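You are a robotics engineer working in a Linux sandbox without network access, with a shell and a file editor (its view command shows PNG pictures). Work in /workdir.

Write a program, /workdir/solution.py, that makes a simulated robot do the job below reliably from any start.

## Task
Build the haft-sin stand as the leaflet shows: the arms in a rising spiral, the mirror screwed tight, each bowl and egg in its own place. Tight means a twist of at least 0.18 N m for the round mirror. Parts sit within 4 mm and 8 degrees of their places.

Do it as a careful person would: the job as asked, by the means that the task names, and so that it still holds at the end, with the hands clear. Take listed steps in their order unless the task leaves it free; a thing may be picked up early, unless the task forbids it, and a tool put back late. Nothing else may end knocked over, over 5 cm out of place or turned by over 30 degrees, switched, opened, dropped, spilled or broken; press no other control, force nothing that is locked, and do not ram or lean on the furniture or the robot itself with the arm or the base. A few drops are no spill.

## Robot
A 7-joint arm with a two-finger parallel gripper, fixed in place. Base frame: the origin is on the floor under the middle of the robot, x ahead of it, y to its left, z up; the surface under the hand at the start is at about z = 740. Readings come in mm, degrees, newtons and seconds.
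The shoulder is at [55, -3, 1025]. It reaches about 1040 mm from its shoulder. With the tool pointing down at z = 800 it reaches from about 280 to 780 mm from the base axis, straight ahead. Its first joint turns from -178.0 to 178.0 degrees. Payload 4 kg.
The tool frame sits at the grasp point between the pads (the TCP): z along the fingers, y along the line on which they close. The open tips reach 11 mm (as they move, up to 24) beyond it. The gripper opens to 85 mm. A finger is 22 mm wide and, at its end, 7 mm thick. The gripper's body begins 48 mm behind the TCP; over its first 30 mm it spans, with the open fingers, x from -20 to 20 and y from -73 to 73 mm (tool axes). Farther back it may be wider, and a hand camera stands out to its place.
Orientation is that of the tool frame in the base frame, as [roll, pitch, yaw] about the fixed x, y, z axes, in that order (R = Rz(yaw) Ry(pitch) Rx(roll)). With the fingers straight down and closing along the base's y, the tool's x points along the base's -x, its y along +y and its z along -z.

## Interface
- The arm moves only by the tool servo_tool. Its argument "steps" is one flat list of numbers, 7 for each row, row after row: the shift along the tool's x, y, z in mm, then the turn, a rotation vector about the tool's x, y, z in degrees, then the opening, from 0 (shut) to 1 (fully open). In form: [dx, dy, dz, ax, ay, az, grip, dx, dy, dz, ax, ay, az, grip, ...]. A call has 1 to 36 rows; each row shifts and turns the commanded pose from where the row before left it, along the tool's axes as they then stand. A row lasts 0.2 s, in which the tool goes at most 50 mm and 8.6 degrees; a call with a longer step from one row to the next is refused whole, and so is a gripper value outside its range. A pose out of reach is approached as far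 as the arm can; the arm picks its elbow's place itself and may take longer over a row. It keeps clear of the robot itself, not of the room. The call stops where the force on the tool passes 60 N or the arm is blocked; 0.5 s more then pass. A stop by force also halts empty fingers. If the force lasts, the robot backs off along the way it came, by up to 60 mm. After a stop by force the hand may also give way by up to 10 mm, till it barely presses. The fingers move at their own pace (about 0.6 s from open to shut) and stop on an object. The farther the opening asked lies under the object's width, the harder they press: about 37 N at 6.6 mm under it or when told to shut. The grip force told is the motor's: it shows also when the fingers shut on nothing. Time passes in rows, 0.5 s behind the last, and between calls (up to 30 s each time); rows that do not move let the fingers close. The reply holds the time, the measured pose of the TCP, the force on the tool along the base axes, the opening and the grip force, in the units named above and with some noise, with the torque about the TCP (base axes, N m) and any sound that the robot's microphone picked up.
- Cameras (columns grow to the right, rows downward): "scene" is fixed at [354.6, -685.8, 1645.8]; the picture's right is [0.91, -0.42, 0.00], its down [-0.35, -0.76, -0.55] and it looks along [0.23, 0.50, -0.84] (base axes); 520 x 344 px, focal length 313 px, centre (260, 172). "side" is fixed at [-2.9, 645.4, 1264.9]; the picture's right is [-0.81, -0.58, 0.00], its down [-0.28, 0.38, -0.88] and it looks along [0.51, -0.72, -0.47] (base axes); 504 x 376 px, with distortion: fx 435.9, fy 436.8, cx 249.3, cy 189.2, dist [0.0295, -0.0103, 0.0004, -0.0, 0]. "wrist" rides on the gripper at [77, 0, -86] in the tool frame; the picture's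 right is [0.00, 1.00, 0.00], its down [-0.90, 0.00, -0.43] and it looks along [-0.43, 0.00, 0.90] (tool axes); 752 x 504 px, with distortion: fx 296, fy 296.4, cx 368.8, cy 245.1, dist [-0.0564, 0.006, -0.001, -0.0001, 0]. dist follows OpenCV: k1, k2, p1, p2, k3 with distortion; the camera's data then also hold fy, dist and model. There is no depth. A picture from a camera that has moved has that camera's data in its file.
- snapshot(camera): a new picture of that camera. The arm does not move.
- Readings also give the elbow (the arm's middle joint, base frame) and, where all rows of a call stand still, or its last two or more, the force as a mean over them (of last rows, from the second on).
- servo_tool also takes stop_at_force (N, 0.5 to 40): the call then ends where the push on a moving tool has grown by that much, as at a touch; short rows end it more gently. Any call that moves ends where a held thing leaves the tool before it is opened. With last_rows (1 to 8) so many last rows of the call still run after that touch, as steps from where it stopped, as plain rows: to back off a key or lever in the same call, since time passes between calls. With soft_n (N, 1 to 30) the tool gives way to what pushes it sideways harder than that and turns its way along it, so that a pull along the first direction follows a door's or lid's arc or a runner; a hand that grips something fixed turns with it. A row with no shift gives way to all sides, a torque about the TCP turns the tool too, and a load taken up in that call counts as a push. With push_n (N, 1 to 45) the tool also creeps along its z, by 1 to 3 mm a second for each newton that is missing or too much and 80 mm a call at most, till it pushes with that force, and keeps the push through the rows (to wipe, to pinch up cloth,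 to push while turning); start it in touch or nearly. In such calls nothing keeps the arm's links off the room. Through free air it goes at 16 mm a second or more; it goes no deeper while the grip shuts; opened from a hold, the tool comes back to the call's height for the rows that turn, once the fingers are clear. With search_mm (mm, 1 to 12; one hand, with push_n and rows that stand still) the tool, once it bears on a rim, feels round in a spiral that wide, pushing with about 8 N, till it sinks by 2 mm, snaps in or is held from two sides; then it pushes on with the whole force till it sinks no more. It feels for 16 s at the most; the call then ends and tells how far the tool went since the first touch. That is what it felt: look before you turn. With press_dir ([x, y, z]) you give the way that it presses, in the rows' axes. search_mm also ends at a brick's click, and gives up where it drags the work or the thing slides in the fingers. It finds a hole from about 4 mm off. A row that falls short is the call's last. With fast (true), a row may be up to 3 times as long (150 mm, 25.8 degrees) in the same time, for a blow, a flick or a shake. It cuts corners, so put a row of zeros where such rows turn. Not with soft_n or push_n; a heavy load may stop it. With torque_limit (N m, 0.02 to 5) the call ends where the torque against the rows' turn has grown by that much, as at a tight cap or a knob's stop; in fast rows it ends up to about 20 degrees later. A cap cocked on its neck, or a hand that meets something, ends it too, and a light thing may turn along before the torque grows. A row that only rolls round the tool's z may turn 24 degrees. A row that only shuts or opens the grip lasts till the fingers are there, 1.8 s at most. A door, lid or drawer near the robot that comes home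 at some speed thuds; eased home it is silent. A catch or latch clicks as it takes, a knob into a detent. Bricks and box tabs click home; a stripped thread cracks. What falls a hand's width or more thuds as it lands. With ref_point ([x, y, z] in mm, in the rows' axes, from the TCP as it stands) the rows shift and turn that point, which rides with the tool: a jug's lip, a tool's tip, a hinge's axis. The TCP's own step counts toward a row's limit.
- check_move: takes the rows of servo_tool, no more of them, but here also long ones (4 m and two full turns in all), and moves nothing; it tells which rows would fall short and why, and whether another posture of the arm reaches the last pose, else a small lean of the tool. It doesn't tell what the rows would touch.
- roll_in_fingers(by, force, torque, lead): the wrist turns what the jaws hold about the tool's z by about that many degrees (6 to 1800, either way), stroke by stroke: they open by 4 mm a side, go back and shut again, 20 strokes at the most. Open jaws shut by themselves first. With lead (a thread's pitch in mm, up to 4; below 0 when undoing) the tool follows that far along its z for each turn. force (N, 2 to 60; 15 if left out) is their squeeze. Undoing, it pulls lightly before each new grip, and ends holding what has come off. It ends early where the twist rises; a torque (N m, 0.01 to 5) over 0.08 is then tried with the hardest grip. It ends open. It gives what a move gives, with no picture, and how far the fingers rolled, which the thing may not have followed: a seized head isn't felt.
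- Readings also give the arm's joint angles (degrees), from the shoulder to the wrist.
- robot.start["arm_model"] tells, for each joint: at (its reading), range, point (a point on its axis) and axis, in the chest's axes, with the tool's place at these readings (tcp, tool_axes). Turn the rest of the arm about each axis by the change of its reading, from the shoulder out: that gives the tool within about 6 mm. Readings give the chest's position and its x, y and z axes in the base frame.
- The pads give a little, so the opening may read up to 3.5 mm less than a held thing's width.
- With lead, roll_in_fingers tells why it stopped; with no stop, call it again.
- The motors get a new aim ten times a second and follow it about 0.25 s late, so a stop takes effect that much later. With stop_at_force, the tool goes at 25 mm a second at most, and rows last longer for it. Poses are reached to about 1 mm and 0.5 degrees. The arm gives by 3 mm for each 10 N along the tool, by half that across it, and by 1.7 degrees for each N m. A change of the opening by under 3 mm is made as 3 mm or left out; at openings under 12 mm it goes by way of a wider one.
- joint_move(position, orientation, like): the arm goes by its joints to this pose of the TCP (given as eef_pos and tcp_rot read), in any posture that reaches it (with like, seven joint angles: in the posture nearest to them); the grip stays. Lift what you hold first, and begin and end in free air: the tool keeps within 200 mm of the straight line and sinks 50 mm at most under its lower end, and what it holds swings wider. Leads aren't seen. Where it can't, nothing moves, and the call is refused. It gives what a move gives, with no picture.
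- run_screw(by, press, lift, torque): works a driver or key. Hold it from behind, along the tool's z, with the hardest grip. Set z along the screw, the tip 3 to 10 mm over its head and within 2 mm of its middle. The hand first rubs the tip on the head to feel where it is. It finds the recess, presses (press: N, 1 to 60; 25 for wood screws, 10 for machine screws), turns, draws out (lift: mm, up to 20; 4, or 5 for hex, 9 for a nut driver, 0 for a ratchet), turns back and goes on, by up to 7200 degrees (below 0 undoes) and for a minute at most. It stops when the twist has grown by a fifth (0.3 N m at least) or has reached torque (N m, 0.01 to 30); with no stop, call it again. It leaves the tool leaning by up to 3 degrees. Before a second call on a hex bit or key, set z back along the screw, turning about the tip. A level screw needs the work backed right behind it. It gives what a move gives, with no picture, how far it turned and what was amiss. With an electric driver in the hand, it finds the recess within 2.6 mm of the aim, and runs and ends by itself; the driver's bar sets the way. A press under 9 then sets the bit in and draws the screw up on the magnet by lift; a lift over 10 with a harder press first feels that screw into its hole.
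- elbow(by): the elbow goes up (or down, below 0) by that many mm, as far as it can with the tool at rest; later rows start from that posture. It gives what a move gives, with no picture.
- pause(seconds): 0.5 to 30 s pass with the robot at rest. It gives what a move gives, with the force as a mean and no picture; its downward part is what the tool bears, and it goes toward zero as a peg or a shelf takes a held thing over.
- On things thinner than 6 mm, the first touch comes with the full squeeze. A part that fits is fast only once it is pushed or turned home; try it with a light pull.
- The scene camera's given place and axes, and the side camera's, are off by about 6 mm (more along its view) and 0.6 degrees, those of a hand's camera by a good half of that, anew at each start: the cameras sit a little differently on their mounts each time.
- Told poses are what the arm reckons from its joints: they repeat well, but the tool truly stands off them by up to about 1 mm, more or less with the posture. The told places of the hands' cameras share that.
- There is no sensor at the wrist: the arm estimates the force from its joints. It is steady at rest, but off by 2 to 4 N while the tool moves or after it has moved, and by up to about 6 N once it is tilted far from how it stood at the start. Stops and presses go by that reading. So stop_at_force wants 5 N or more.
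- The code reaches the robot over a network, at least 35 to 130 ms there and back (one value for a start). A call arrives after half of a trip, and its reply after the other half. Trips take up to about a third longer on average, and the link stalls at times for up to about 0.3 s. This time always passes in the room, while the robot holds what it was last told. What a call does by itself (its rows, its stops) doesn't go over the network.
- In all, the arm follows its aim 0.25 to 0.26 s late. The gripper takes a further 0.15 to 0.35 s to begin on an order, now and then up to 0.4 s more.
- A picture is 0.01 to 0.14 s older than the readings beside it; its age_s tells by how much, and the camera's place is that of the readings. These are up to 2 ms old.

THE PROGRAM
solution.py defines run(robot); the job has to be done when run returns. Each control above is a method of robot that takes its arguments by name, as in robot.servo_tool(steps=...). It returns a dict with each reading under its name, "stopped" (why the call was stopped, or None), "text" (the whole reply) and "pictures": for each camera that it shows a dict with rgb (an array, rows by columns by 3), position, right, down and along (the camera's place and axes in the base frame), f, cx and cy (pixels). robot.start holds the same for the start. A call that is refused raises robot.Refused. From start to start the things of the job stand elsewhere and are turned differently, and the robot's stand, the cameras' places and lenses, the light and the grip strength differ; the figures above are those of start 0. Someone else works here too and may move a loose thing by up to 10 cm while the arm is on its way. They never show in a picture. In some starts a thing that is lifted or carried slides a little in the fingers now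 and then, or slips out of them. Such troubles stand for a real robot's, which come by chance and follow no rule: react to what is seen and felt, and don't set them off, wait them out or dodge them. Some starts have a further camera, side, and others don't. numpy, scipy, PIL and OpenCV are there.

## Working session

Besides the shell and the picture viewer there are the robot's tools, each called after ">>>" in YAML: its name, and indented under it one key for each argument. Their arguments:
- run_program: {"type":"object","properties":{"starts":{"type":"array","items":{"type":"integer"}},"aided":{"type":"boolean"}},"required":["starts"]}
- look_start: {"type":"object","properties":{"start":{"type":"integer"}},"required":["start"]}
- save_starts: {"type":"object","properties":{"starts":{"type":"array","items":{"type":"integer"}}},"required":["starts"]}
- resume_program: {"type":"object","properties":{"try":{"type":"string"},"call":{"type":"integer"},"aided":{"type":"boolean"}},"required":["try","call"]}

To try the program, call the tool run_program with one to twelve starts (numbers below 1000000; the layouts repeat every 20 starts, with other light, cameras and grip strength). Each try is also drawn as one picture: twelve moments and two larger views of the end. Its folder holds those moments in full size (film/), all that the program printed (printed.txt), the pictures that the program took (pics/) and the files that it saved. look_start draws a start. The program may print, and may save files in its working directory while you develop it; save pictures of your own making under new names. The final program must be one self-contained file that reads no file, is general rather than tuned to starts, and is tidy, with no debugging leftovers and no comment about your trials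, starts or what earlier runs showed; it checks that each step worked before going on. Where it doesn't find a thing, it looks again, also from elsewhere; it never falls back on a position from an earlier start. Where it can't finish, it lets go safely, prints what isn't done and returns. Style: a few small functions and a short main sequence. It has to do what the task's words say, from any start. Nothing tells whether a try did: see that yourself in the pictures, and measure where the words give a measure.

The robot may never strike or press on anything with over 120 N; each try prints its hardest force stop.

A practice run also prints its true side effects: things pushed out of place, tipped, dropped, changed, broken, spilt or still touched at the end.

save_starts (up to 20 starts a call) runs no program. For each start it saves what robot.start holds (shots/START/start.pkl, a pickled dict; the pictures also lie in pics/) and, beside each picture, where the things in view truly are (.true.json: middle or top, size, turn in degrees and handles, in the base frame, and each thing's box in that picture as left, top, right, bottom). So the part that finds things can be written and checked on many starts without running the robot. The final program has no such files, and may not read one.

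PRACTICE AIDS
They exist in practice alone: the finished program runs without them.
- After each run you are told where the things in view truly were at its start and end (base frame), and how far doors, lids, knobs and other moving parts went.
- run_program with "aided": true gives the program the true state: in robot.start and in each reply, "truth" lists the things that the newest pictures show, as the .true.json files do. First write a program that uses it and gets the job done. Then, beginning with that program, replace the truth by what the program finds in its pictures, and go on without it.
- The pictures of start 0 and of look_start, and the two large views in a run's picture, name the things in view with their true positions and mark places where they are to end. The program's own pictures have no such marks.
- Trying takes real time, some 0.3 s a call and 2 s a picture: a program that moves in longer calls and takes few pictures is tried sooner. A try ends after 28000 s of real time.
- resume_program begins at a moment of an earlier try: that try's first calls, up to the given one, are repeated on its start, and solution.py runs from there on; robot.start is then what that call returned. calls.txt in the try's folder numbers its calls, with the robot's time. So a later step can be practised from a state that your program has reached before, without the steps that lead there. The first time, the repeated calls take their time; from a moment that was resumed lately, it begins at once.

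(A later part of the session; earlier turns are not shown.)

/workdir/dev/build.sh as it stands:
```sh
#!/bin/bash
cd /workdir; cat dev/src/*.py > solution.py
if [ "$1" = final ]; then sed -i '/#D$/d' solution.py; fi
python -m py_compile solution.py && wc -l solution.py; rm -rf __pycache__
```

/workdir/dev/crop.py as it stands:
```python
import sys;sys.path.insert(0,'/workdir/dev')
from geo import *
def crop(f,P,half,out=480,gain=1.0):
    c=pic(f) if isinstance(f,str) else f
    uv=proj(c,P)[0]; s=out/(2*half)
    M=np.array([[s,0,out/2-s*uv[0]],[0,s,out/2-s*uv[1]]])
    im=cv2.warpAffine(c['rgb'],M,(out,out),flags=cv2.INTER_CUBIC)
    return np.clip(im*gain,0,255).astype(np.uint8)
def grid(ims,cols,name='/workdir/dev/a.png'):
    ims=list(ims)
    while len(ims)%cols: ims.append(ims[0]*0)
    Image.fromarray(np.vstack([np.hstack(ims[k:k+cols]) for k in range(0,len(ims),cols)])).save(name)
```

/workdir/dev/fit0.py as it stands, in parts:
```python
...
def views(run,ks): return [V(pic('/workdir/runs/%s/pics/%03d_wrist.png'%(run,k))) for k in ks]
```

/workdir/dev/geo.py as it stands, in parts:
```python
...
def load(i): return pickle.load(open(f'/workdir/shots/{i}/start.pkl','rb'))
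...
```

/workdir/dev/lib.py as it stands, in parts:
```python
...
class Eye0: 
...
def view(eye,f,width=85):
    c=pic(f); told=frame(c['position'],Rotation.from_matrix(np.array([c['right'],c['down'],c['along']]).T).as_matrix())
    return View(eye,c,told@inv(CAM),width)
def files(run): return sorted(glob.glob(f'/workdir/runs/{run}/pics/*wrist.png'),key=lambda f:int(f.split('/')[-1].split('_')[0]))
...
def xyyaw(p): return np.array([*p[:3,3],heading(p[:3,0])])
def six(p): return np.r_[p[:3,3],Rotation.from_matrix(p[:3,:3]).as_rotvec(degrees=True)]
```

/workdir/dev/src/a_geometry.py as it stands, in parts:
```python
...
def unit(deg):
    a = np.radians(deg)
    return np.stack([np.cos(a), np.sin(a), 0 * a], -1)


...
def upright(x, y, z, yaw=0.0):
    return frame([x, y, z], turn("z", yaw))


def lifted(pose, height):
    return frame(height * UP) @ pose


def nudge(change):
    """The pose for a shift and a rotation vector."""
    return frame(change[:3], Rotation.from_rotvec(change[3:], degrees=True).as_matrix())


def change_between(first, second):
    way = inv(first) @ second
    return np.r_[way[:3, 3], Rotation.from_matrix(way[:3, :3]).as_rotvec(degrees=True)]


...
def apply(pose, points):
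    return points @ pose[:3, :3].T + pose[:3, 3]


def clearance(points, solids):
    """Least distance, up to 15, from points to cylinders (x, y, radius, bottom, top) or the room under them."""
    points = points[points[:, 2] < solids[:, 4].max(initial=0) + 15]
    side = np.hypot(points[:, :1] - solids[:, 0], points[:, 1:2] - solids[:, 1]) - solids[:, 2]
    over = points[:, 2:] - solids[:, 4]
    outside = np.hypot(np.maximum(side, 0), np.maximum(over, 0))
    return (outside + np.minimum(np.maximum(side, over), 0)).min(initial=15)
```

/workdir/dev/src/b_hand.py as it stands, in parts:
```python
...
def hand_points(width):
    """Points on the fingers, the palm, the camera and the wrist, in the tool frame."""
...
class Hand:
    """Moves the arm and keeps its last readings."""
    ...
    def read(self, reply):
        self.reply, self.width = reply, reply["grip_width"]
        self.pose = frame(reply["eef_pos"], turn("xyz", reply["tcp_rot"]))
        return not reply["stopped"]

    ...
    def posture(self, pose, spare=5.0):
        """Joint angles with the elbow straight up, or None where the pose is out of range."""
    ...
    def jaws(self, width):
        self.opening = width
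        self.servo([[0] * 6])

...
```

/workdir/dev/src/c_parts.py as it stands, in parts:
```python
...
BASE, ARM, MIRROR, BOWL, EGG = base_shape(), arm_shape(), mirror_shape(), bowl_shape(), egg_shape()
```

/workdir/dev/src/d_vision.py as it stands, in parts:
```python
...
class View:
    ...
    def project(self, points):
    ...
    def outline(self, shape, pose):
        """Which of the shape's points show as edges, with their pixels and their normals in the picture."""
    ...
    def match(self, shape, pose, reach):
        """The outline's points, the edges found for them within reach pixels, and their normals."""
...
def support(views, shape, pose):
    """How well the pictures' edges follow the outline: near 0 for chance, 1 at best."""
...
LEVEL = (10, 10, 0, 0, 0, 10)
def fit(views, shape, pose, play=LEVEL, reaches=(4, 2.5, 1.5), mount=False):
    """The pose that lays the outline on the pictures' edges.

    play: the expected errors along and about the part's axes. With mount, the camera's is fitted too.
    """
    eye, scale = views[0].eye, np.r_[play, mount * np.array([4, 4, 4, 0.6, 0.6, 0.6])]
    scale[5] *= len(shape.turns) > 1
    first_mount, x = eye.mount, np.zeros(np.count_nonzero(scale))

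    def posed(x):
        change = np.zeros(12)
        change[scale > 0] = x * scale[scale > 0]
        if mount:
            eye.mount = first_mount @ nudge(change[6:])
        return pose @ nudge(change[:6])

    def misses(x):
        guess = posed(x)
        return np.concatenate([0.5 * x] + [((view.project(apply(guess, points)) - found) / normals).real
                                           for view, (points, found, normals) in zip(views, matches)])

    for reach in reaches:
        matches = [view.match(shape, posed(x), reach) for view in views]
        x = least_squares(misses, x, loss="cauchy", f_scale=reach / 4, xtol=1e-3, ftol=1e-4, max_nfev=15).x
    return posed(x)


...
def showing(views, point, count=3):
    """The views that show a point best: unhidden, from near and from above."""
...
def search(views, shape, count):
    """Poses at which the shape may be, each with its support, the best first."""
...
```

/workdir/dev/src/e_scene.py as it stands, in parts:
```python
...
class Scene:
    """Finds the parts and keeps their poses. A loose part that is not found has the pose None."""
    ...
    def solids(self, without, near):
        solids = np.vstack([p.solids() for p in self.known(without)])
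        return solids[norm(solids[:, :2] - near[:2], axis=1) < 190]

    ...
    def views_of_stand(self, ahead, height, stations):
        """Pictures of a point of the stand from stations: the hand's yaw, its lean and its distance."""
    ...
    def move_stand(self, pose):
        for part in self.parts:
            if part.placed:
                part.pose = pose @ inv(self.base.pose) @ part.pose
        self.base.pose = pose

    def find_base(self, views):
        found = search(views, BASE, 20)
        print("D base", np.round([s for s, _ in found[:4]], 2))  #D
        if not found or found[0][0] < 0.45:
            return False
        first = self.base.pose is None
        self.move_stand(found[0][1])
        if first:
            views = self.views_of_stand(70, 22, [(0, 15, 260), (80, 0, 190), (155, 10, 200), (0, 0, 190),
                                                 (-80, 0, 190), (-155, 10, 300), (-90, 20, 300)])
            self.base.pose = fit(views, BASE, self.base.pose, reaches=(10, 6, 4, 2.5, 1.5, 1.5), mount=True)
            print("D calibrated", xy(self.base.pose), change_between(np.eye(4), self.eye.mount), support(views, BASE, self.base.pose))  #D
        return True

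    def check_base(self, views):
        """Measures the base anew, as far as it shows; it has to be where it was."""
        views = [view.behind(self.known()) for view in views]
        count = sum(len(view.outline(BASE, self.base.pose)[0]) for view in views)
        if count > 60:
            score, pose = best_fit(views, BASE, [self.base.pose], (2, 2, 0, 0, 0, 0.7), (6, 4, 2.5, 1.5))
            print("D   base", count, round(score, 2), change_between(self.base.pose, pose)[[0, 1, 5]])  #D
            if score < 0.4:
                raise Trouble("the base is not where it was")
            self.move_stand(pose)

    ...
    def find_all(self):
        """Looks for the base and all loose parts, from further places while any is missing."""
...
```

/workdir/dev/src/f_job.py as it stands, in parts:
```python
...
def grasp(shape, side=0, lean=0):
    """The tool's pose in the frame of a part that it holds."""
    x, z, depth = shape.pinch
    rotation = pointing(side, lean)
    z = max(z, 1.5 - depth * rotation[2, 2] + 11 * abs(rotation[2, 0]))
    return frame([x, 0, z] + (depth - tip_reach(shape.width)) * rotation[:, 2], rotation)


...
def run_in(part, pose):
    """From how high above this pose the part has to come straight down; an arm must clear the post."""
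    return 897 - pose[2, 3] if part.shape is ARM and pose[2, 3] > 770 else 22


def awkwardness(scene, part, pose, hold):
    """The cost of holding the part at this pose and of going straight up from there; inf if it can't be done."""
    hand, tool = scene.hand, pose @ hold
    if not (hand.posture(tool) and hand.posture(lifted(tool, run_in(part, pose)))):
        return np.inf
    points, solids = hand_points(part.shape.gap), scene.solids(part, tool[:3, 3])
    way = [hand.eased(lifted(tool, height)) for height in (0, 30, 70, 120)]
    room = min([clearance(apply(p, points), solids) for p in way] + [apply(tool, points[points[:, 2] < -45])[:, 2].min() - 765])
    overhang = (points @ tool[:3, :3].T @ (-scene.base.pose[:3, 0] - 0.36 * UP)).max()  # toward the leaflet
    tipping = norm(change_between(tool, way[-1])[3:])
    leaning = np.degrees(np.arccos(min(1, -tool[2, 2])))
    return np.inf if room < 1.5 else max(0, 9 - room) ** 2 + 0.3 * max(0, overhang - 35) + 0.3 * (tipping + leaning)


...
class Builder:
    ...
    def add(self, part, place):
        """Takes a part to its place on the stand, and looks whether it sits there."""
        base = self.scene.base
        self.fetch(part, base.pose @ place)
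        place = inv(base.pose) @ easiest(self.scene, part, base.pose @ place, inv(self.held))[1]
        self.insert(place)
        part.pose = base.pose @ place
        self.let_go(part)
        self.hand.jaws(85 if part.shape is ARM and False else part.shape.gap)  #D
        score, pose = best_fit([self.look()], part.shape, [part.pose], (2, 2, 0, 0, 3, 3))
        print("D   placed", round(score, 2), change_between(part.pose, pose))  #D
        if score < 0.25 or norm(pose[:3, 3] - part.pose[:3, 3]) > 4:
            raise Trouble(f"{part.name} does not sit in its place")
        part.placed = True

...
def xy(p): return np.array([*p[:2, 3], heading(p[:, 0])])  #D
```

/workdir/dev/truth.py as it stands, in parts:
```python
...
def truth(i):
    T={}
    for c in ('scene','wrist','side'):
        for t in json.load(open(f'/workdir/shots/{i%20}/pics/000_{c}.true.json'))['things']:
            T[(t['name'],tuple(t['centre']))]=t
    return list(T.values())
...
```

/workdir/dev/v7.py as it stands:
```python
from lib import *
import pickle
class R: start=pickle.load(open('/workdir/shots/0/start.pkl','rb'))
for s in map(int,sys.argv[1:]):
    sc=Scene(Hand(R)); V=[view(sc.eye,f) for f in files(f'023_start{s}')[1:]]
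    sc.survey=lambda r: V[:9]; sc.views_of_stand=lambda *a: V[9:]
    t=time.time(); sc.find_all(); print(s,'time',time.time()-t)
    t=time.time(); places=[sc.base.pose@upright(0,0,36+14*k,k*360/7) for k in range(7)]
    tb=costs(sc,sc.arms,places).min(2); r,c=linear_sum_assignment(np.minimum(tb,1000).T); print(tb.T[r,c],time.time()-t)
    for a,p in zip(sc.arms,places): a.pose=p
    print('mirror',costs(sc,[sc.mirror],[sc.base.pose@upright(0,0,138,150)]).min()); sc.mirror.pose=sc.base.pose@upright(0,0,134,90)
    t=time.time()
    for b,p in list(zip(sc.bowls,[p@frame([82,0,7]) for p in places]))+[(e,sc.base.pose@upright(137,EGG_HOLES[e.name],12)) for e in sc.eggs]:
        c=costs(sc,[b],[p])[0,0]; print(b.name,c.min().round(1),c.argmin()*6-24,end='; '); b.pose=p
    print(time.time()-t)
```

```bash
cd /workdir && cat dev/truth.py; ls runs/023_start44; cat runs/023_start44/calls.txt | head -50; ls runs/023_start44/pics | head -60; cat runs/023_start44/printed.txt | head -30
```

```text
import json,numpy as np
def truth(i):
    T={}
    for c in ('scene','wrist','side'):
        for t in json.load(open(f'/workdir/shots/{i%20}/pics/000_{c}.true.json'))['things']:
            T[(t['name'],tuple(t['centre']))]=t
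    return list(T.values())
if __name__=='__main__':
  for i in range(20):
    T=truth(i); b=[t for t in T if 'base' in t['name']][0]
    a=np.radians(b['yaw']+90); post=np.array(b['centre'][:2])+47*np.array([np.cos(a),np.sin(a)])
    r=lambda p: np.hypot(p[0]-60,p[1]); az=lambda p: np.degrees(np.arctan2(p[1],p[0]-60))
    arms=[t for t in T if 'arm' in t['name']]; bo=[t for t in T if 'bowl' in t['name']]; eg=[t for t in T if 'egg' in t['name']]
    print(i,'post r %.0f az %.0f rel %.0f'%(r(post),az(post),b['yaw']+90-az(post)),'arms r',sorted(int(r(t['centre'])) for t in arms),'az %.0f..%.0f'%(min(az(t['centre']) for t in arms),max(az(t['centre']) for t in arms)),'rel',sorted(int((t['yaw']-az(t['centre'])+180)%360-180) for t in arms),'bowls r %.0f..%.0f az %.0f'%(min(r(t['centre']) for t in bo),max(r(t['centre']) for t in bo),min(az(t['centre']) for t in bo)),'egg %.0f %.0f'%(r(eg[0]['centre']),az(eg[0]['centre'])))
calls.txt
film
film.png
pics
printed.txt
solution.py
1 2.6 s joint_move
2 3.5 s joint_move
3 7.0 s joint_move
4 10.5 s joint_move
5 14.1 s joint_move
6 15.1 s joint_move
7 15.2 s snapshot
8 16.9 s joint_move
9 18.6 s joint_move
10 18.7 s snapshot
11 20.5 s joint_move
12 22.2 s joint_move
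13 22.3 s snapshot
14 24.0 s joint_move
15 25.8 s joint_move
16 25.9 s snapshot
17 27.7 s joint_move
18 29.4 s joint_move
19 29.5 s snapshot
20 31.2 s joint_move
21 33.0 s joint_move
22 33.1 s snapshot
23 34.9 s joint_move
24 36.6 s joint_move
25 36.7 s snapshot
26 38.5 s joint_move
27 40.2 s joint_move
28 40.3 s snapshot
29 42.1 s joint_move
30 43.5 s servo_tool
31 43.6 s snapshot
32 45.4 s joint_move
33 47.1 s joint_move
34 48.9 s joint_move
35 50.6 s joint_move
36 52.4 s joint_move
37 52.4 s snapshot
38 55.6 s joint_move
39 58.2 s joint_move
40 59.0 s joint_move
41 60.2 s joint_move
42 60.3 s snapshot
43 61.5 s joint_move
44 62.3 s joint_move
45 65.2 s joint_move
46 67.8 s joint_move
47 69.3 s joint_move
48 70.5 s joint_move
49 70.6 s snapshot
50 71.8 s joint_move
000_scene.json
000_scene.png
000_side.json
000_side.png
000_wrist.json
000_wrist.png
009_wrist.json
009_wrist.png
012_wrist.json
012_wrist.png
016_wrist.json
016_wrist.png
020_wrist.json
020_wrist.png
023_wrist.json
023_wrist.png
027_wrist.json
027_wrist.png
031_wrist.json
031_wrist.png
034_wrist.json
034_wrist.png
039_wrist.json
039_wrist.png
046_wrist.json
046_wrist.png
052_wrist.json
052_wrist.png
061_wrist.json
061_wrist.png
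073_wrist.json
073_wrist.png
080_wrist.json
080_wrist.png
085_wrist.json
085_wrist.png
091_wrist.json
091_wrist.png
0 15 [ 444.  -70. 1005.] True
80 0 [ 528. -116.  952.] True
155 10 [ 591. -125.  954.] True
-80 0 [538. -58. 952.] True
-155 10 [ 617.  -67. 1052.] True
-90 20 [ 562.   41. 1034.] True
0 0 [509. -82. 952.] True
Traceback (most recent call last):
  File "solution.py", line 215, in run
    h.travel(h.from_polar(h.polar(S)[0]-120,h.polar(S)[1]-12,1030,180,-55,0),1030); snap()
    ~~~~~~~~^^^^^^^^^^^^^^^^^^^^^^^^^^^^^^^^^^^^^^^^^^^^^^^^^^^^^^^^^^^^^^^^^^^^^^
  File "solution.py", line 179, in travel
    self.fly(self.from_polar(*point))
    ~~~~~~~~^^^^^^^^^^^^^^^^^^^^^^^^^
  File "solution.py", line 157, in fly
    pose = self.eased(pose)
  File "solution.py", line 153, in eased
    raise Trouble("a pose is out of reach")
<run_path>.Trouble: a pose is out of reach
```

```bash
cd /workdir && ./dev/build.sh && cd dev && OMP_NUM_THREADS=1 timeout 550 python v7.py 44
```

```text
954 solution.py
D base [0.54 0.48 0.29 0.28]
D calibrated [608.29 -98.2  171.66] [ 3.19  5.92 11.92  0.15  0.86 -1.58] 0.9032754095407836
D arm 0.69 [ 437.19  153.4  -177.14]; D arm 0.56 [351.96 211.62   7.29]; D arm 0.52 [438.73 278.89 177.77]; D arm 0.49 [346.15 337.84   6.41]; D arm 0.49 [596.48 349.49 179.71]; D arm 0.43 [510.2  281.61   5.3 ]; D arm 0.42 [ 594.88  223.25 -179.44]; 
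D egg 0.65 [ 334.19 -324.98    0.  ]; D egg 0.58 [ 333.32 -388.03    0.  ]; D egg 0.56 [ 333.29 -445.59    0.  ]; D egg 0.52 [ 331.27 -509.59    0.  ]; 
D yellow egg 3; D blue egg 3; D red egg 4; D pink egg 5; 
D uts 0.62 [ 587.16 -422.04    0.  ]; D uts 0.61 [ 587.74 -335.22    0.  ]; D uts 0.59 [ 496.14 -332.63    0.  ]; D uts 0.57 [ 404.98 -328.28    0.  ]; D uts 0.53 [ 586.54 -509.1     0.  ]; D uts 0.48 [ 495.95 -507.53    0.  ]; D uts 0.47 [ 493.59 -418.29    0.  ]; 
D sprouts 2; D samanu 8; D senjed 5; D garlic 7; D apple 7; D sumac 5; D coins 14; 

D arm 0.7 [ 437.2   153.4  -177.14]; D arm 0.69 [351.16 212.02   2.52]; D arm 0.61 [438.33 279.26 178.22]; D arm 0.57 [346.06 338.15   6.42]; D arm 0.56 [ 599.32  350.31 -177.6 ]; D arm 0.55 [510.64 282.35   4.63]; D arm 0.51 [ 591.42  223.83 -177.48]; 
D egg 0.76 [ 332.44 -509.08    0.  ]; D egg 0.74 [ 334.26 -325.05    0.  ]; D egg 0.72 [ 332.81 -382.14    0.  ]; D egg 0.66 [ 333.23 -445.66    0.  ]; 
D yellow egg 10; D blue egg 2; D red egg 4; D pink egg 3; 
D uts 0.76 [ 588.5  -334.71    0.  ]; D uts 0.73 [ 586.91 -422.39    0.  ]; D uts 0.64 [ 586.65 -509.2     0.  ]; D uts 0.63 [ 493.76 -337.49    0.  ]; D uts 0.61 [ 404.93 -328.25    0.  ]; D uts 0.55 [ 495.9  -507.41    0.  ]; D uts 0.45 [ 491.71 -414.78    0.  ]; 
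D sprouts 2; D samanu 5; D senjed 6; D garlic 11; D apple 4; D sumac 6; D coins 12; 
D ror 0.46 [474.57 -60.09  83.76]; 
44 time 92.79701805114746
[11.08  2.15  2.85  1.56  1.47  3.04  2.26] 0.8325624465942383
mirror inf
sprouts 6.9 0; samanu 8.9 -12; senjed 3.1 0; garlic 6.1 -6; apple 5.0 0; sumac 7.3 0; coins 1.4 0; yellow egg 3.6 0; blue egg 15.7 0; red egg 7.9 -6; pink egg 4.3 0; 36.59013915061951
```

```bash
cd /workdir/dev && cat > v8.py <<'EOF'
from lib import *
for s in map(int,sys.argv[1:]):
    T=truth(s); b=[t for t in T if 'base' in t['name']][0]
    post=np.array(b['centre'])+50*unit(b['yaw']+90); P=upright(post[0],post[1],740,b['yaw']-90)
    print(s,'true',xyyaw(P), [ (t['centre'][:2],t['yaw']) for t in T if 'arm' in t['name']])
    F=files(f'023_start{s}')
    e=Eye0(); V=[view(e,f) for f in F[1:]]
    print('ages',[json.load(open(f[:-3]+'json')).get('age_s') for f in F[1:]])
    for i,v in enumerate(V):
        n=len(v.outline(BASE,P)[0])
        if n<150: continue
        e.mount=np.eye(4)
        s0=support([v],BASE,P)
        fit([v],BASE,P,play=(0,0,0,0,0,0),reaches=(10,6,4,2.5,1.5,1.5),mount=True)
        print(i,n,round(s0,2),round(support([v],BASE,P),2),six(e.mount))
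    e.mount=np.eye(4)
    fit(V[9:],BASE,P,play=(0,0,0,0,0,0),reaches=(10,6,4,2.5,1.5,1.5),mount=True)
    print('all',six(e.mount),[round(support([v],BASE,P),2) for v in V])
EOF
OMP_NUM_THREADS=1 python v8.py 44 45
```

```text
44 true [607.24 -99.68 740.   170.  ] [([390.0, 284.0], -179.0), ([389.0, 220.0], 1.0), ([392.0, 157.0], -179.0), ([386.0, 347.0], 1.0), ([552.0, 350.0], -179.0), ([551.0, 287.0], 1.0), ([555.0, 224.0], -179.0)]
ages [0.037, 0.025, 0.036, 0.023, 0.051, 0.055, 0.029, 0.023, 0.049, 0.033, 0.029, 0.037, 0.041, 0.039, 0.03, 0.033]
0 287 0.13 0.7 [ 3.22  7.17 13.68  0.1   0.24  0.02]
1 243 0.15 0.83 [ 3.69  6.37 12.49  0.07  0.25 -0.  ]
2 436 0.31 0.9 [ 3.24  4.44 12.15 -0.17  0.26 -0.07]
3 378 0.45 0.88 [ 2.43  4.23 12.61 -0.19  0.37 -0.05]
4 418 0.39 0.84 [ 4.84  5.72 11.52  0.05  0.05 -0.1 ]
5 179 0.28 0.59 [ 0.51 11.    7.46  0.68  0.15 -0.29]
9 509 0.24 0.87 [ 3.34  6.83 12.11  0.14  0.27 -0.  ]
10 616 0.15 0.9 [ 2.88  6.01 11.76  0.17  0.23 -0.08]
11 652 0.16 0.91 [ 3.85  5.39 11.9   0.2   0.27 -0.03]
12 641 0.07 0.37 [  5.39  -2.41 -12.78  -1.21  -0.91  -0.04]
13 473 0.16 0.91 [ 4.04  5.69 11.97  0.2   0.29 -0.02]
14 460 0.18 0.89 [ 4.06  6.65 12.53  0.19  0.32 -0.03]
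15 526 0.28 0.89 [ 3.31  6.53 12.06  0.1   0.29 -0.04]
all [ 1.6   6.32 11.04  0.14  0.6   0.09] [np.float64(0.66), np.float64(0.81), np.float64(0.88), np.float64(0.86), np.float64(0.72), np.float64(0.42), np.float64(0.36), np.float64(0.0), np.float64(0.03), np.float64(0.84), np.float64(0.87), np.float64(0.88), np.float64(0.86), np.float64(0.9), np.float64(0.88), np.float64(0.87)]
45 true [ 473.86  564.47  740.   -141.  ] [([53.0, 645.0], -139.0), ([93.0, 596.0], 41.0), ([136.0, 549.0], -139.0), ([10.0, 692.0], 41.0), ([137.0, 800.0], -139.0), ([176.0, 751.0], 41.0), ([219.0, 704.0], -139.0)]
ages [0.048, 0.029, 0.018, 0.03, 0.025, 0.02, 0.028, 0.049, 0.047, 0.048, 0.022, 0.034, 0.043, 0.041, 0.023, 0.027]
2 197 0.63 0.75 [-3.56  3.17 11.62  0.25 -0.77 -0.  ]
3 267 0.52 0.86 [-0.05  1.6  -1.8   0.45 -0.27  0.03]
4 422 0.49 0.83 [-1.26 -1.78 -1.86  0.24 -0.1  -0.14]
5 370 0.64 0.86 [-1.15 -1.17 -0.42  0.3  -0.15 -0.16]
6 400 0.67 0.88 [-5.1  -5.08 -1.98 -0.33  0.5   0.06]
7 414 0.73 0.83 [ 1.    0.42 -0.99  0.26 -0.22 -0.28]
8 393 0.71 0.82 [ 1.28  2.47 -1.16  0.31 -0.2  -0.34]
9 532 0.58 0.87 [ 0.48 -1.16 -1.74  0.23 -0.21 -0.21]
10 617 0.61 0.87 [-0.86 -0.44 -1.73  0.16 -0.13 -0.2 ]
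11 615 0.39 0.85 [-2.23 -1.   -2.29  0.16 -0.09 -0.17]
12 610 0.4 0.89 [-0.17 -2.4  -2.63  0.11 -0.21 -0.21]
13 407 0.4 0.87 [-0.71 -3.81 -3.2  -0.05 -0.26 -0.2 ]
14 485 0.43 0.87 [-0.66 -1.85 -0.95  0.29 -0.18 -0.21]
15 573 0.66 0.89 [-1.02 -1.07 -2.02  0.17  0.05 -0.11]
all [-0.48  0.79 -1.41  0.56 -0.15 -0.32] [np.float64(-0.05), np.float64(0.0), np.float64(0.68), np.float64(0.67), np.float64(0.81), np.float64(0.86), np.float64(0.84), np.float64(0.77), np.float64(0.64), np.float64(0.85), np.float64(0.84), np.float64(0.81), np.float64(0.86), np.float64(0.86), np.float64(0.88), np.float64(0.87)]
```

```bash
cd /workdir/dev && cat > v9.py <<'EOF'
from lib import *
def fit2(views, shape, pose, play=LEVEL, reaches=(4, 2.5, 1.5), mount=False):
    eye, scale = views[0].eye, np.r_[play, mount * np.array([4, 4, 7, 0.4, 0.4, 0.4])]
    scale[5] *= len(shape.turns) > 1
    first_mount, x = eye.mount, np.zeros(np.count_nonzero(scale))
    def posed(x):
        change = np.zeros(12)
        change[scale > 0] = x * scale[scale > 0]
        if mount:
            eye.mount = first_mount @ nudge(change[6:])
        return pose @ nudge(change[:6])
    def misses(x):
        guess = posed(x)
        return np.concatenate([((view.project(apply(guess, points)) - found) / normals).real
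                                           for view, (points, found, normals) in zip(views, matches)])
    for reach in reaches:
        matches = [view.match(shape, posed(x), reach) for view in views]
        miss = misses(x)
        slope = np.array([misses(x + d) - miss for d in 0.01 * np.eye(len(x))]) / 0.01
        step = 0 * x
        for _ in range(12):
            weighted = slope / (1 + (4 * (miss + step @ slope) / reach) ** 2)
            step = np.linalg.solve(weighted @ slope.T + 0.25 * np.eye(len(x)), -weighted @ miss - 0.25 * x)
        x = x + step
    return posed(x)
for s in map(int,sys.argv[1:]):
    T=truth(s); b=[t for t in T if 'base' in t['name']][0]
    post=np.array(b['centre'])+50*unit(b['yaw']+90); P=upright(post[0],post[1],740,b['yaw']-90)
    F=files(f'023_start{s}')
    e=Eye0(); V=[view(e,f) for f in F[1:]]
    found=search(V[:9],BASE,20); print(s,xyyaw(P),[round(f[0],2) for f in found[:5]],xyyaw(found[0][1]))
    for name,ft in ('lsq',fit),('irls',fit2):
        e.mount=np.eye(4); t=time.time()
        Q=ft(V[9:],BASE,found[0][1],reaches=(10,6,4,2.5,1.5,1.5),mount=True)
        print(name,xyyaw(Q)-xyyaw(P),six(e.mount),round(support(V[9:],BASE,Q),3),round(time.time()-t,1))
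        e.mount=np.eye(4); t=time.time()
        W=showing(V[:9],found[0][1][:3,3],4)
        Q=ft(W,BASE,found[0][1],reaches=(8,6,4,2.5,1.5),mount=True)
        print('  survey',xyyaw(Q)-xyyaw(P),six(e.mount),round(support(W,BASE,Q),3),round(time.time()-t,1))
        Q=ft(W+V[9:],BASE,Q,reaches=(8,6,4,2.5,1.5,1.5),mount=True)
        print('  both',xyyaw(Q)-xyyaw(P),six(e.mount),round(support(V[9:],BASE,Q),3),round(time.time()-t,1))
EOF
OMP_NUM_THREADS=1 python v9.py 44 45 40
```

```text
44 [607.24 -99.68 740.   170.  ] [np.float64(0.54), np.float64(0.48), np.float64(0.29), np.float64(0.28), np.float64(0.24)] [615.2  -96.63 740.   169.89]
lsq [1.05 1.49 0.   1.66] [ 3.19  5.92 11.92  0.15  0.86 -1.58] 0.903 0.4
  survey [0.51 0.11 0.   0.07] [ 3.    5.97 12.17  0.11  0.28 -0.11] 0.875 0.2
  both [ 0.71 -0.51  0.    0.02] [ 3.77  6.06 11.99  0.15  0.26 -0.06] 0.902 0.7
irls [0.98 1.01 0.   1.27] [ 3.35  5.93 11.92  0.14  0.71 -1.22] 0.903 0.2
  survey [0.52 0.12 0.   0.08] [ 2.98  5.92 12.16  0.1   0.28 -0.12] 0.875 0.1
  both [ 0.71 -0.51  0.    0.02] [ 3.76  6.06 11.99  0.15  0.26 -0.06] 0.902 0.4
45 [ 473.86  564.47  740.   -141.  ] [np.float64(0.86), np.float64(0.82), np.float64(0.39), np.float64(0.3), np.float64(0.27)] [ 473.88  560.87  740.   -141.18]
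lsq [-0.72  0.74  0.    0.03] [-0.88 -0.75 -2.    0.27 -0.13 -0.23] 0.879 0.4
  survey [-0.84 -1.06  0.   -0.19] [-0.89 -0.82 -1.15  0.12 -0.15 -0.02] 0.856 0.1
  both [-0.65  0.65  0.   -0.08] [-0.76 -0.84 -1.93  0.27 -0.19 -0.13] 0.879 0.6
irls [-0.73  0.74  0.    0.03] [-0.87 -0.75 -2.    0.27 -0.13 -0.23] 0.879 0.2
  survey [-0.86 -1.04  0.   -0.19] [-0.9  -0.83 -1.15  0.12 -0.15 -0.02] 0.856 0.1
  both [-0.64  0.65  0.   -0.08] [-0.76 -0.84 -1.93  0.26 -0.19 -0.13] 0.879 0.4
40 [ 627.97  -98.26  740.   -178.  ] [np.float64(0.88), np.float64(0.85), np.float64(0.36), np.float64(0.33), np.float64(0.28)] [ 629.89  -96.81  740.   -177.67]
lsq [ 0.97 -0.37  0.    0.06] [ 0.52 -0.07 -1.5  -0.1   0.16  0.35] 0.899 0.4
  survey [ 0.56 -0.17  0.    0.15] [ 0.85 -0.34 -1.02 -0.19  0.1   0.23] 0.874 0.2
  both [ 1.   -0.31  0.    0.13] [ 0.98 -0.13 -1.48 -0.11  0.1   0.26] 0.899 0.7
irls [ 0.97 -0.31  0.    0.11] [ 0.51 -0.07 -1.5  -0.1   0.17  0.3 ] 0.899 0.2
  survey [ 0.57 -0.16  0.    0.15] [ 0.85 -0.34 -1.03 -0.19  0.1   0.23] 0.874 0.1
  both [ 1.   -0.31  0.    0.13] [ 0.98 -0.13 -1.48 -0.11  0.1   0.26] 0.899 0.3
```

```bash
cd /workdir/dev && python - <<'EOF'
import re
p='src/e_scene.py'; s=open(p).read()
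a=s.index("    def find_base(self, views):"); b=s.index("    def check_base")
s=s[:a]+'''    def calibrate(self, views):
        """Finds the base, and by its outline how the camera sits on the hand."""
        trials = []
        for _, pose in search(views, BASE, 20)[:5]:
            self.eye.mount, near = np.eye(4), showing(views, pose[:3, 3], 4)
            if near:
                pose = fit(near, BASE, pose, reaches=(8, 6, 4, 2.5, 1.5), mount=True)
                trials.append((support(near, BASE, pose), pose, self.eye.mount, near))
        print("D base", np.round([t[0] for t in trials], 2))  #D
        score, pose, self.eye.mount, near = max(trials, key=lambda trial: trial[0], default=[0] * 4)
        if score < 0.6:
            self.eye.mount = np.eye(4)
            return False
        self.base.pose = pose
        near += self.views_of_stand(70, 22, [(0, 15, 260), (80, 0, 190), (155, 10, 200), (0, 0, 190),
                                             (-80, 0, 190), (-155, 10, 300), (-90, 20, 300)])
        self.base.pose = fit(near, BASE, pose, reaches=(8, 6, 4, 2.5, 1.5, 1.5), mount=True)
        print("D calibrated", xy(self.base.pose), change_between(np.eye(4), self.eye.mount), round(support(near, BASE, self.base.pose), 2))  #D
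        return True

    def find_base(self, views):
        if self.base.pose is None:
            return self.calibrate(views)
        score, pose = max(search(views, BASE, 20), key=lambda item: item[0], default=(0, None))
        print("D base", round(score, 2), change_between(self.base.pose, pose))  #D
        if score > 0.45:
            self.move_stand(pose)
        return score > 0.45

'''+s[b:]
open(p,'w').write(s)
p='src/d_vision.py'; s=open(p).read()
s=s.replace("[4, 4, 4, 0.6, 0.6, 0.6]","[4, 4, 7, 0.4, 0.4, 0.4]")
open(p,'w').write(s)
p='src/f_job.py'; s=open(p).read()
s=s.replace("        self.hand.jaws(85 if part.shape is ARM and False else part.shape.gap)  #D\n","")
open(p,'w').write(s)
EOF
./build.sh; cat > v10.py <<'EOF'
from lib import *
import pickle
class R: start=pickle.load(open('/workdir/shots/0/start.pkl','rb'))
for s in map(int,sys.argv[1:]):
    sc=Scene(Hand(R)); V=[view(sc.eye,f) for f in files(f'023_start{s}')[1:]]
    sc.survey=lambda r: V[:9] if r==500 else []; sc.views_of_stand=lambda *a: V[9:]
    t=time.time(); sc.find_all(); print(s,'time',time.time()-t)
    places=[sc.base.pose@upright(0,0,36+14*k,k*360/7) for k in range(7)]
    for a,p in zip(sc.arms,places): a.pose=p
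    m=sc.mirror
    if m.pose is None: continue
    hold=grasp(MIRROR)
    for pose in (m.pose,m.pose@upright(0,0,0,180),sc.base.pose@upright(0,0,138,150),sc.base.pose@upright(0,0,138,330)):
        tool=pose@hold; hand=sc.hand
        pts,sol=hand_points(48),sc.solids(m,tool[:3,3])
        print(xyyaw(pose),hand.posture(tool) is not None,hand.posture(lifted(tool,22)) is not None,clearance(apply(tool,pts),sol), run_in(m,pose))
EOF
OMP_NUM_THREADS=1 python v10.py 44 45
```

```text
968 solution.py
D base [0.87 0.88 0.35 0.31 0.31]
D calibrated [ 607.95 -100.19  170.02] [ 3.76  6.06 11.99  0.15  0.26 -0.06] 0.89
D arm 0.76 [ 433.78  283.76 -178.77]; D arm 0.75 [345.17 218.57   1.2 ]; D arm 0.74 [ 596.47  350.31 -178.86]; D arm 0.74 [ 599.17  223.75 -178.92]; D arm 0.73 [342.6  345.02   1.2 ]; D arm 0.73 [507.77 285.13   1.23]; D arm 0.69 [ 436.35  157.44 -178.79]; 
D egg 0.89 [ 330.76 -507.48    0.  ]; D egg 0.87 [ 335.4  -381.81    0.  ]; D egg 0.87 [ 337.72 -318.64    0.  ]; D egg 0.83 [ 332.92 -445.69    0.  ]; 
D yellow egg 4; D blue egg 3; D red egg 8; D pink egg 7; 
D uts 0.81 [ 581.07 -421.66    0.  ]; D uts 0.81 [ 584.76 -334.93    0.  ]; D uts 0.8 [ 409.16 -330.06    0.  ]; D uts 0.79 [ 496.98 -331.88    0.  ]; D uts 0.69 [ 577.66 -508.75    0.  ]; D uts 0.64 [ 493.3  -419.14    0.  ]; D uts 0.62 [ 490.07 -505.36    0.  ]; 
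D sprouts 2; D samanu 7; D senjed 7; D garlic 7; D apple 7; D sumac 4; D coins 14; 
D ror 0.63 [ 403.97 -471.41   88.24]; 
44 time 57.1028618812561
[ 403.97 -471.41  746.     88.24] True True 6.75557802382148 22
[ 403.97 -471.41  746.    -91.76] True True 6.755578023821492 22
[ 607.95 -100.19  878.    -39.98] True True 15.0 22
[ 607.95 -100.19  878.    140.02] True True 15.0 22
D base [0.86 0.86 0.38 0.28 0.32]
D calibrated [ 473.21  565.12 -141.08] [-0.76 -0.84 -1.93  0.26 -0.19 -0.13] 0.87
D arm 0.72 [-23.08 662.88  40.92]; D arm 0.7 [ 251.28  733.36 -139.15]; D arm 0.66 [  86.07  674.   -139.19]; D arm 0.65 [ 59.22 567.26  40.83]; D arm 0.65 [ 168.68  578.24 -139.36]; D arm 0.6 [142.2  722.12  40.74]; D arm 0.54 [ 169.24  828.91 -139.36]; 
D egg 0.88 [530.29  79.21   0.  ]; D egg 0.87 [405.49 222.24   0.  ]; D egg 0.85 [446.85 174.44   0.  ]; D egg 0.82 [488.42 127.2    0.  ]; 
D yellow egg 3; D blue egg 2; D red egg 2; D pink egg 2; 
D uts 0.77 [654.14 312.71   0.  ]; D uts 0.74 [597.4  378.92   0.  ]; D uts 0.7 [531.01 320.11   0.  ]; D uts 0.6 [644.1  188.64   0.  ]; D uts 0.58 [710.59 246.62   0.  ]; D uts 0.57 [463.03 258.76   0.  ]; D uts 0.51 [592.67 253.94   0.  ]; 
D sprouts 2; D samanu 2; D senjed 1; D garlic 2; D apple 2; D sumac 1; D coins 3; 
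D ror 0.55 [558.19 155.57 131.37]; 
45 time 54.72965693473816
[558.19 155.57 746.   131.37] True True 6.781173039746155 22
[558.19 155.57 746.   -48.63] True True 6.781173039746156 22
[473.21 565.12 878.     8.92] True False 15.0 22
[ 473.21  565.12  878.   -171.08] True False 15.0 22
```

```bash
cd /workdir/dev && python - <<'EOF'
p='src/f_job.py'; s=open(p).read()
s=s.replace('''; an arm must clear the post."""
    return 897 - pose[2, 3] if part.shape is ARM and pose[2, 3] > 770 else 22''','''; it may have to clear the post."""
    return 895 - pose[2, 3] if part.shape in (ARM, MIRROR) and pose[2, 3] > 770 else 22''')
s=s.replace("hand.posture(lifted(tool, run_in(part, pose))))","hand.posture(lifted(tool, run_in(part, pose)), 3))")
open(p,'w').write(s)
EOF
./build.sh
```

```text
968 solution.py
```

>>> run_program:
  starts: [0]

```text
start 0: the program ran to its end; ended at 2308 s after 1155 calls; force stops 0; side effects: none; picture: runs/024_start0/film.png
truly, at the start (base frame, mm): marble base middle [578.0, -100.0, 814.0], turned -88.0 degrees; ring arm middle [412.0, 252.0, 753.0], turned 180.0 degrees; ring arm middle [410.0, 189.0, 753.0], turned 0.0 degrees; ring arm middle [412.0, 126.0, 753.0], turned 180.0 degrees; ring arm middle [410.0, 315.0, 753.0], turned 0.0 degrees; ring arm middle [577.0, 315.0, 753.0], turned 180.0 degrees; ring arm middle [574.0, 252.0, 753.0], turned 0.0 degrees; ring arm middle [576.0, 188.0, 753.0], turned 180.0 degrees; small bowl of garlic middle [582.0, -464.0, 776.0], turned -85.0 degrees; small bowl of wheat sprouts middle [487.0, -386.0, 774.0], turned -85.0 degrees; small bowl of samanu pudding middle [566.0, -292.0, 762.0], turned -85.0 degrees; small bowl of senjed berries middle [391.0,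 -308.0, 766.0], turned -85.0 degrees; small bowl of apple middle [495.0, -472.0, 776.0], turned -85.0 degrees; small bowl of sumac middle [574.0, -378.0, 766.0], turned -85.0 degrees; small bowl of coins middle [479.0, -300.0, 764.0], turned -85.0 degrees; red painted egg middle [330.0, -432.0, 773.0], turned -85.0 degrees
truly, at the end (base frame, mm): marble base middle [578.0, -100.0, 814.0], turned -88.0 degrees; ring arm middle [585.0, -100.0, 783.0], turned -178.0 degrees; ring arm middle [638.0, -56.0, 853.0], turned 78.0 degrees; ring arm middle [639.0, -141.0, 811.0], turned -76.0 degrees; ring arm middle [667.0, -79.0, 839.0], turned 27.0 degrees; ring arm middle [602.0, -133.0, 797.0], turned -127.0 degrees; ring arm middle [668.0, -116.0, 825.0], turned -24.0 degrees; ring arm middle [601.0, -64.0, 867.0], turned 129.0 degrees; small bowl of garlic middle [704.0, -132.0, 853.0], turned -33.0 degrees; small bowl of wheat sprouts middle [546.0, -101.0, 809.0], turned -93.0 degrees; small bowl of samanu pudding middle [580.0, -164.0, 811.0], turned -32.0 degrees; small bowl of senjed berries middle [649.0, -178.0, 829.0], turned -132.0 degrees; small bowl of apple middle [702.0, -62.0, 867.0], turned -142.0 degrees; small bowl of sumac middle [646.0, -19.0, 871.0], turned 29.0 degrees; small bowl of coins middle [577.0, -35.0, 883.0], turned -82.0 degrees; red painted egg middle [489.0, -35.0, 779.0], turned 68.0 degrees
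ot
D   placed 0.79 [ 2.4  0.2  0.   0.  -2.3  0. ]
D pick yellow egg 0.8 [ 402.  -50.  789.  180.    0. -160.]
D   locate 0.84 [ 0.6  0.1 -0. ]
D   locate 0.83 [ 0.2  0.  -0. ]
D   grip 34.0 36.3 [-0.4  0.6  0.9  0.2 -0.1  0. ]
D insert [438. -11. 795. 180.   0. 163.] 0.0
D   hold 0.78 [-1.2  0.1] 0.76 [ 0.2  0.4 -1.5] 33.6
D   base 390 0.76 [-0.6 -0.2  0. ]
D   hover [-0.2  0.5 -0.2 -0.4  0.  -0. ]
D   lower -0.8 [-0.6  0.1  0.8  0.1 -0.  -0. ] [1.2, -1.2, 0.2] stopped in row 29: the force on the tool changed by as much as was asked; the commanded pose now lies on the row's line, as far along as the tool got
D   placed 0.86 [ 3.1  0.3  0.   0.  -3.7  0. ]
D pick blue egg 4.0 [568. -61. 789. 180.  12. -89.]
D   locate 0.88 [ 0.5 -0.3  0. ]
D   locate 0.88 [0.1 0.2 0. ]
D   grip 34.8 36.6 [-0.1  0.5  0.1  0.   0.   0. ]
D insert [ 451.  -17.  795.  180.   12. -101.] 8.4
D   hold 0.79 [0.  0.3] 0.79 [-0.7 -1.1 -1.8] 34.8
D   base 316 0.71 [-0.5  1.6 -0.7]
D   hover [-0.5 -0.2 -0.6 -0.1  0.1  0. ]
D   lower -0.1 [-0.3  0.   0.2 -0.1  0.1  0. ] [0.1, 0.2, -0.2] stopped in row 28: the force on the tool changed by as much as was asked; the commanded pose now lies on the row's line, as far along as the tool got
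D   placed 0.81 [ 0.3  0.1  0.   0.  -0.1 -0. ]
D pick red egg 2.6 [ 512.  -58.  789.  180.   -6. -152.]
D   locate 0.85 [ 0.9  0.6 -0. ]
D   locate 0.87 [ 0.  0. -0.]
D   grip 34.0 36.7 [ 0.2 -0.1  0.3 -0.1  0.1  0. ]
D insert [431.  -4. 795. 180.  -6. -54.] 4.7
D   hold 0.79 [-0.1 -0. ] 0.81 [ 0.  -2.  -2.5] 34.0
D   base 267 0.82 [ 0.7 -1.5  0.7]
D   hover [-0.   0.4 -0.3 -0.  -0.1  0.1]
D   lower -0.4 [-0.4 -0.1  0.3  0.2  0.2  0.1] [0.9, -1.8, 0.4] stopped in row 29: the force on the tool changed by as much as was asked; the commanded pose now lies on the row's line, as far along as the tool got
D   placed 0.82 [ 1.2 -0.1  0.   0.  -0.9  0. ]
D pick pink egg 0.5 [455. -54. 789. 180.   0. -96.]
D   locate 0.85 [ 0.4 -0.3  0. ]
D   locate 0.86 [-0. -0.  0.]
D   grip 34.8 37.3 [ 0.1 -0.  -0.2  0.  -0.   0.1]
D insert [468. -22. 795. 180.   0.  84.] 3.5
D   hold 0.7 [-0.2 -0.5] 0.73 [-0.9 -1.7 -1.9] 34.8
D   base 71 0.69 [ 0.2 -0.4 -0.1]
D   hover [ 0.3  0.3 -0.4 -0.1 -0.4  0. ]
D   lower 0.2 [ 1.2  0.3 -0.2 -0.   0.1  0. ] [1.4, -0.8, 0.2] stopped in row 28: the force on the tool changed by as much as was asked; the commanded pose now lies on the row's line, as far along as the tool got
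D   placed 0.78 [ 2.1 -0.3  0.   0.  -2.3  0. ]
The stand is built.
```

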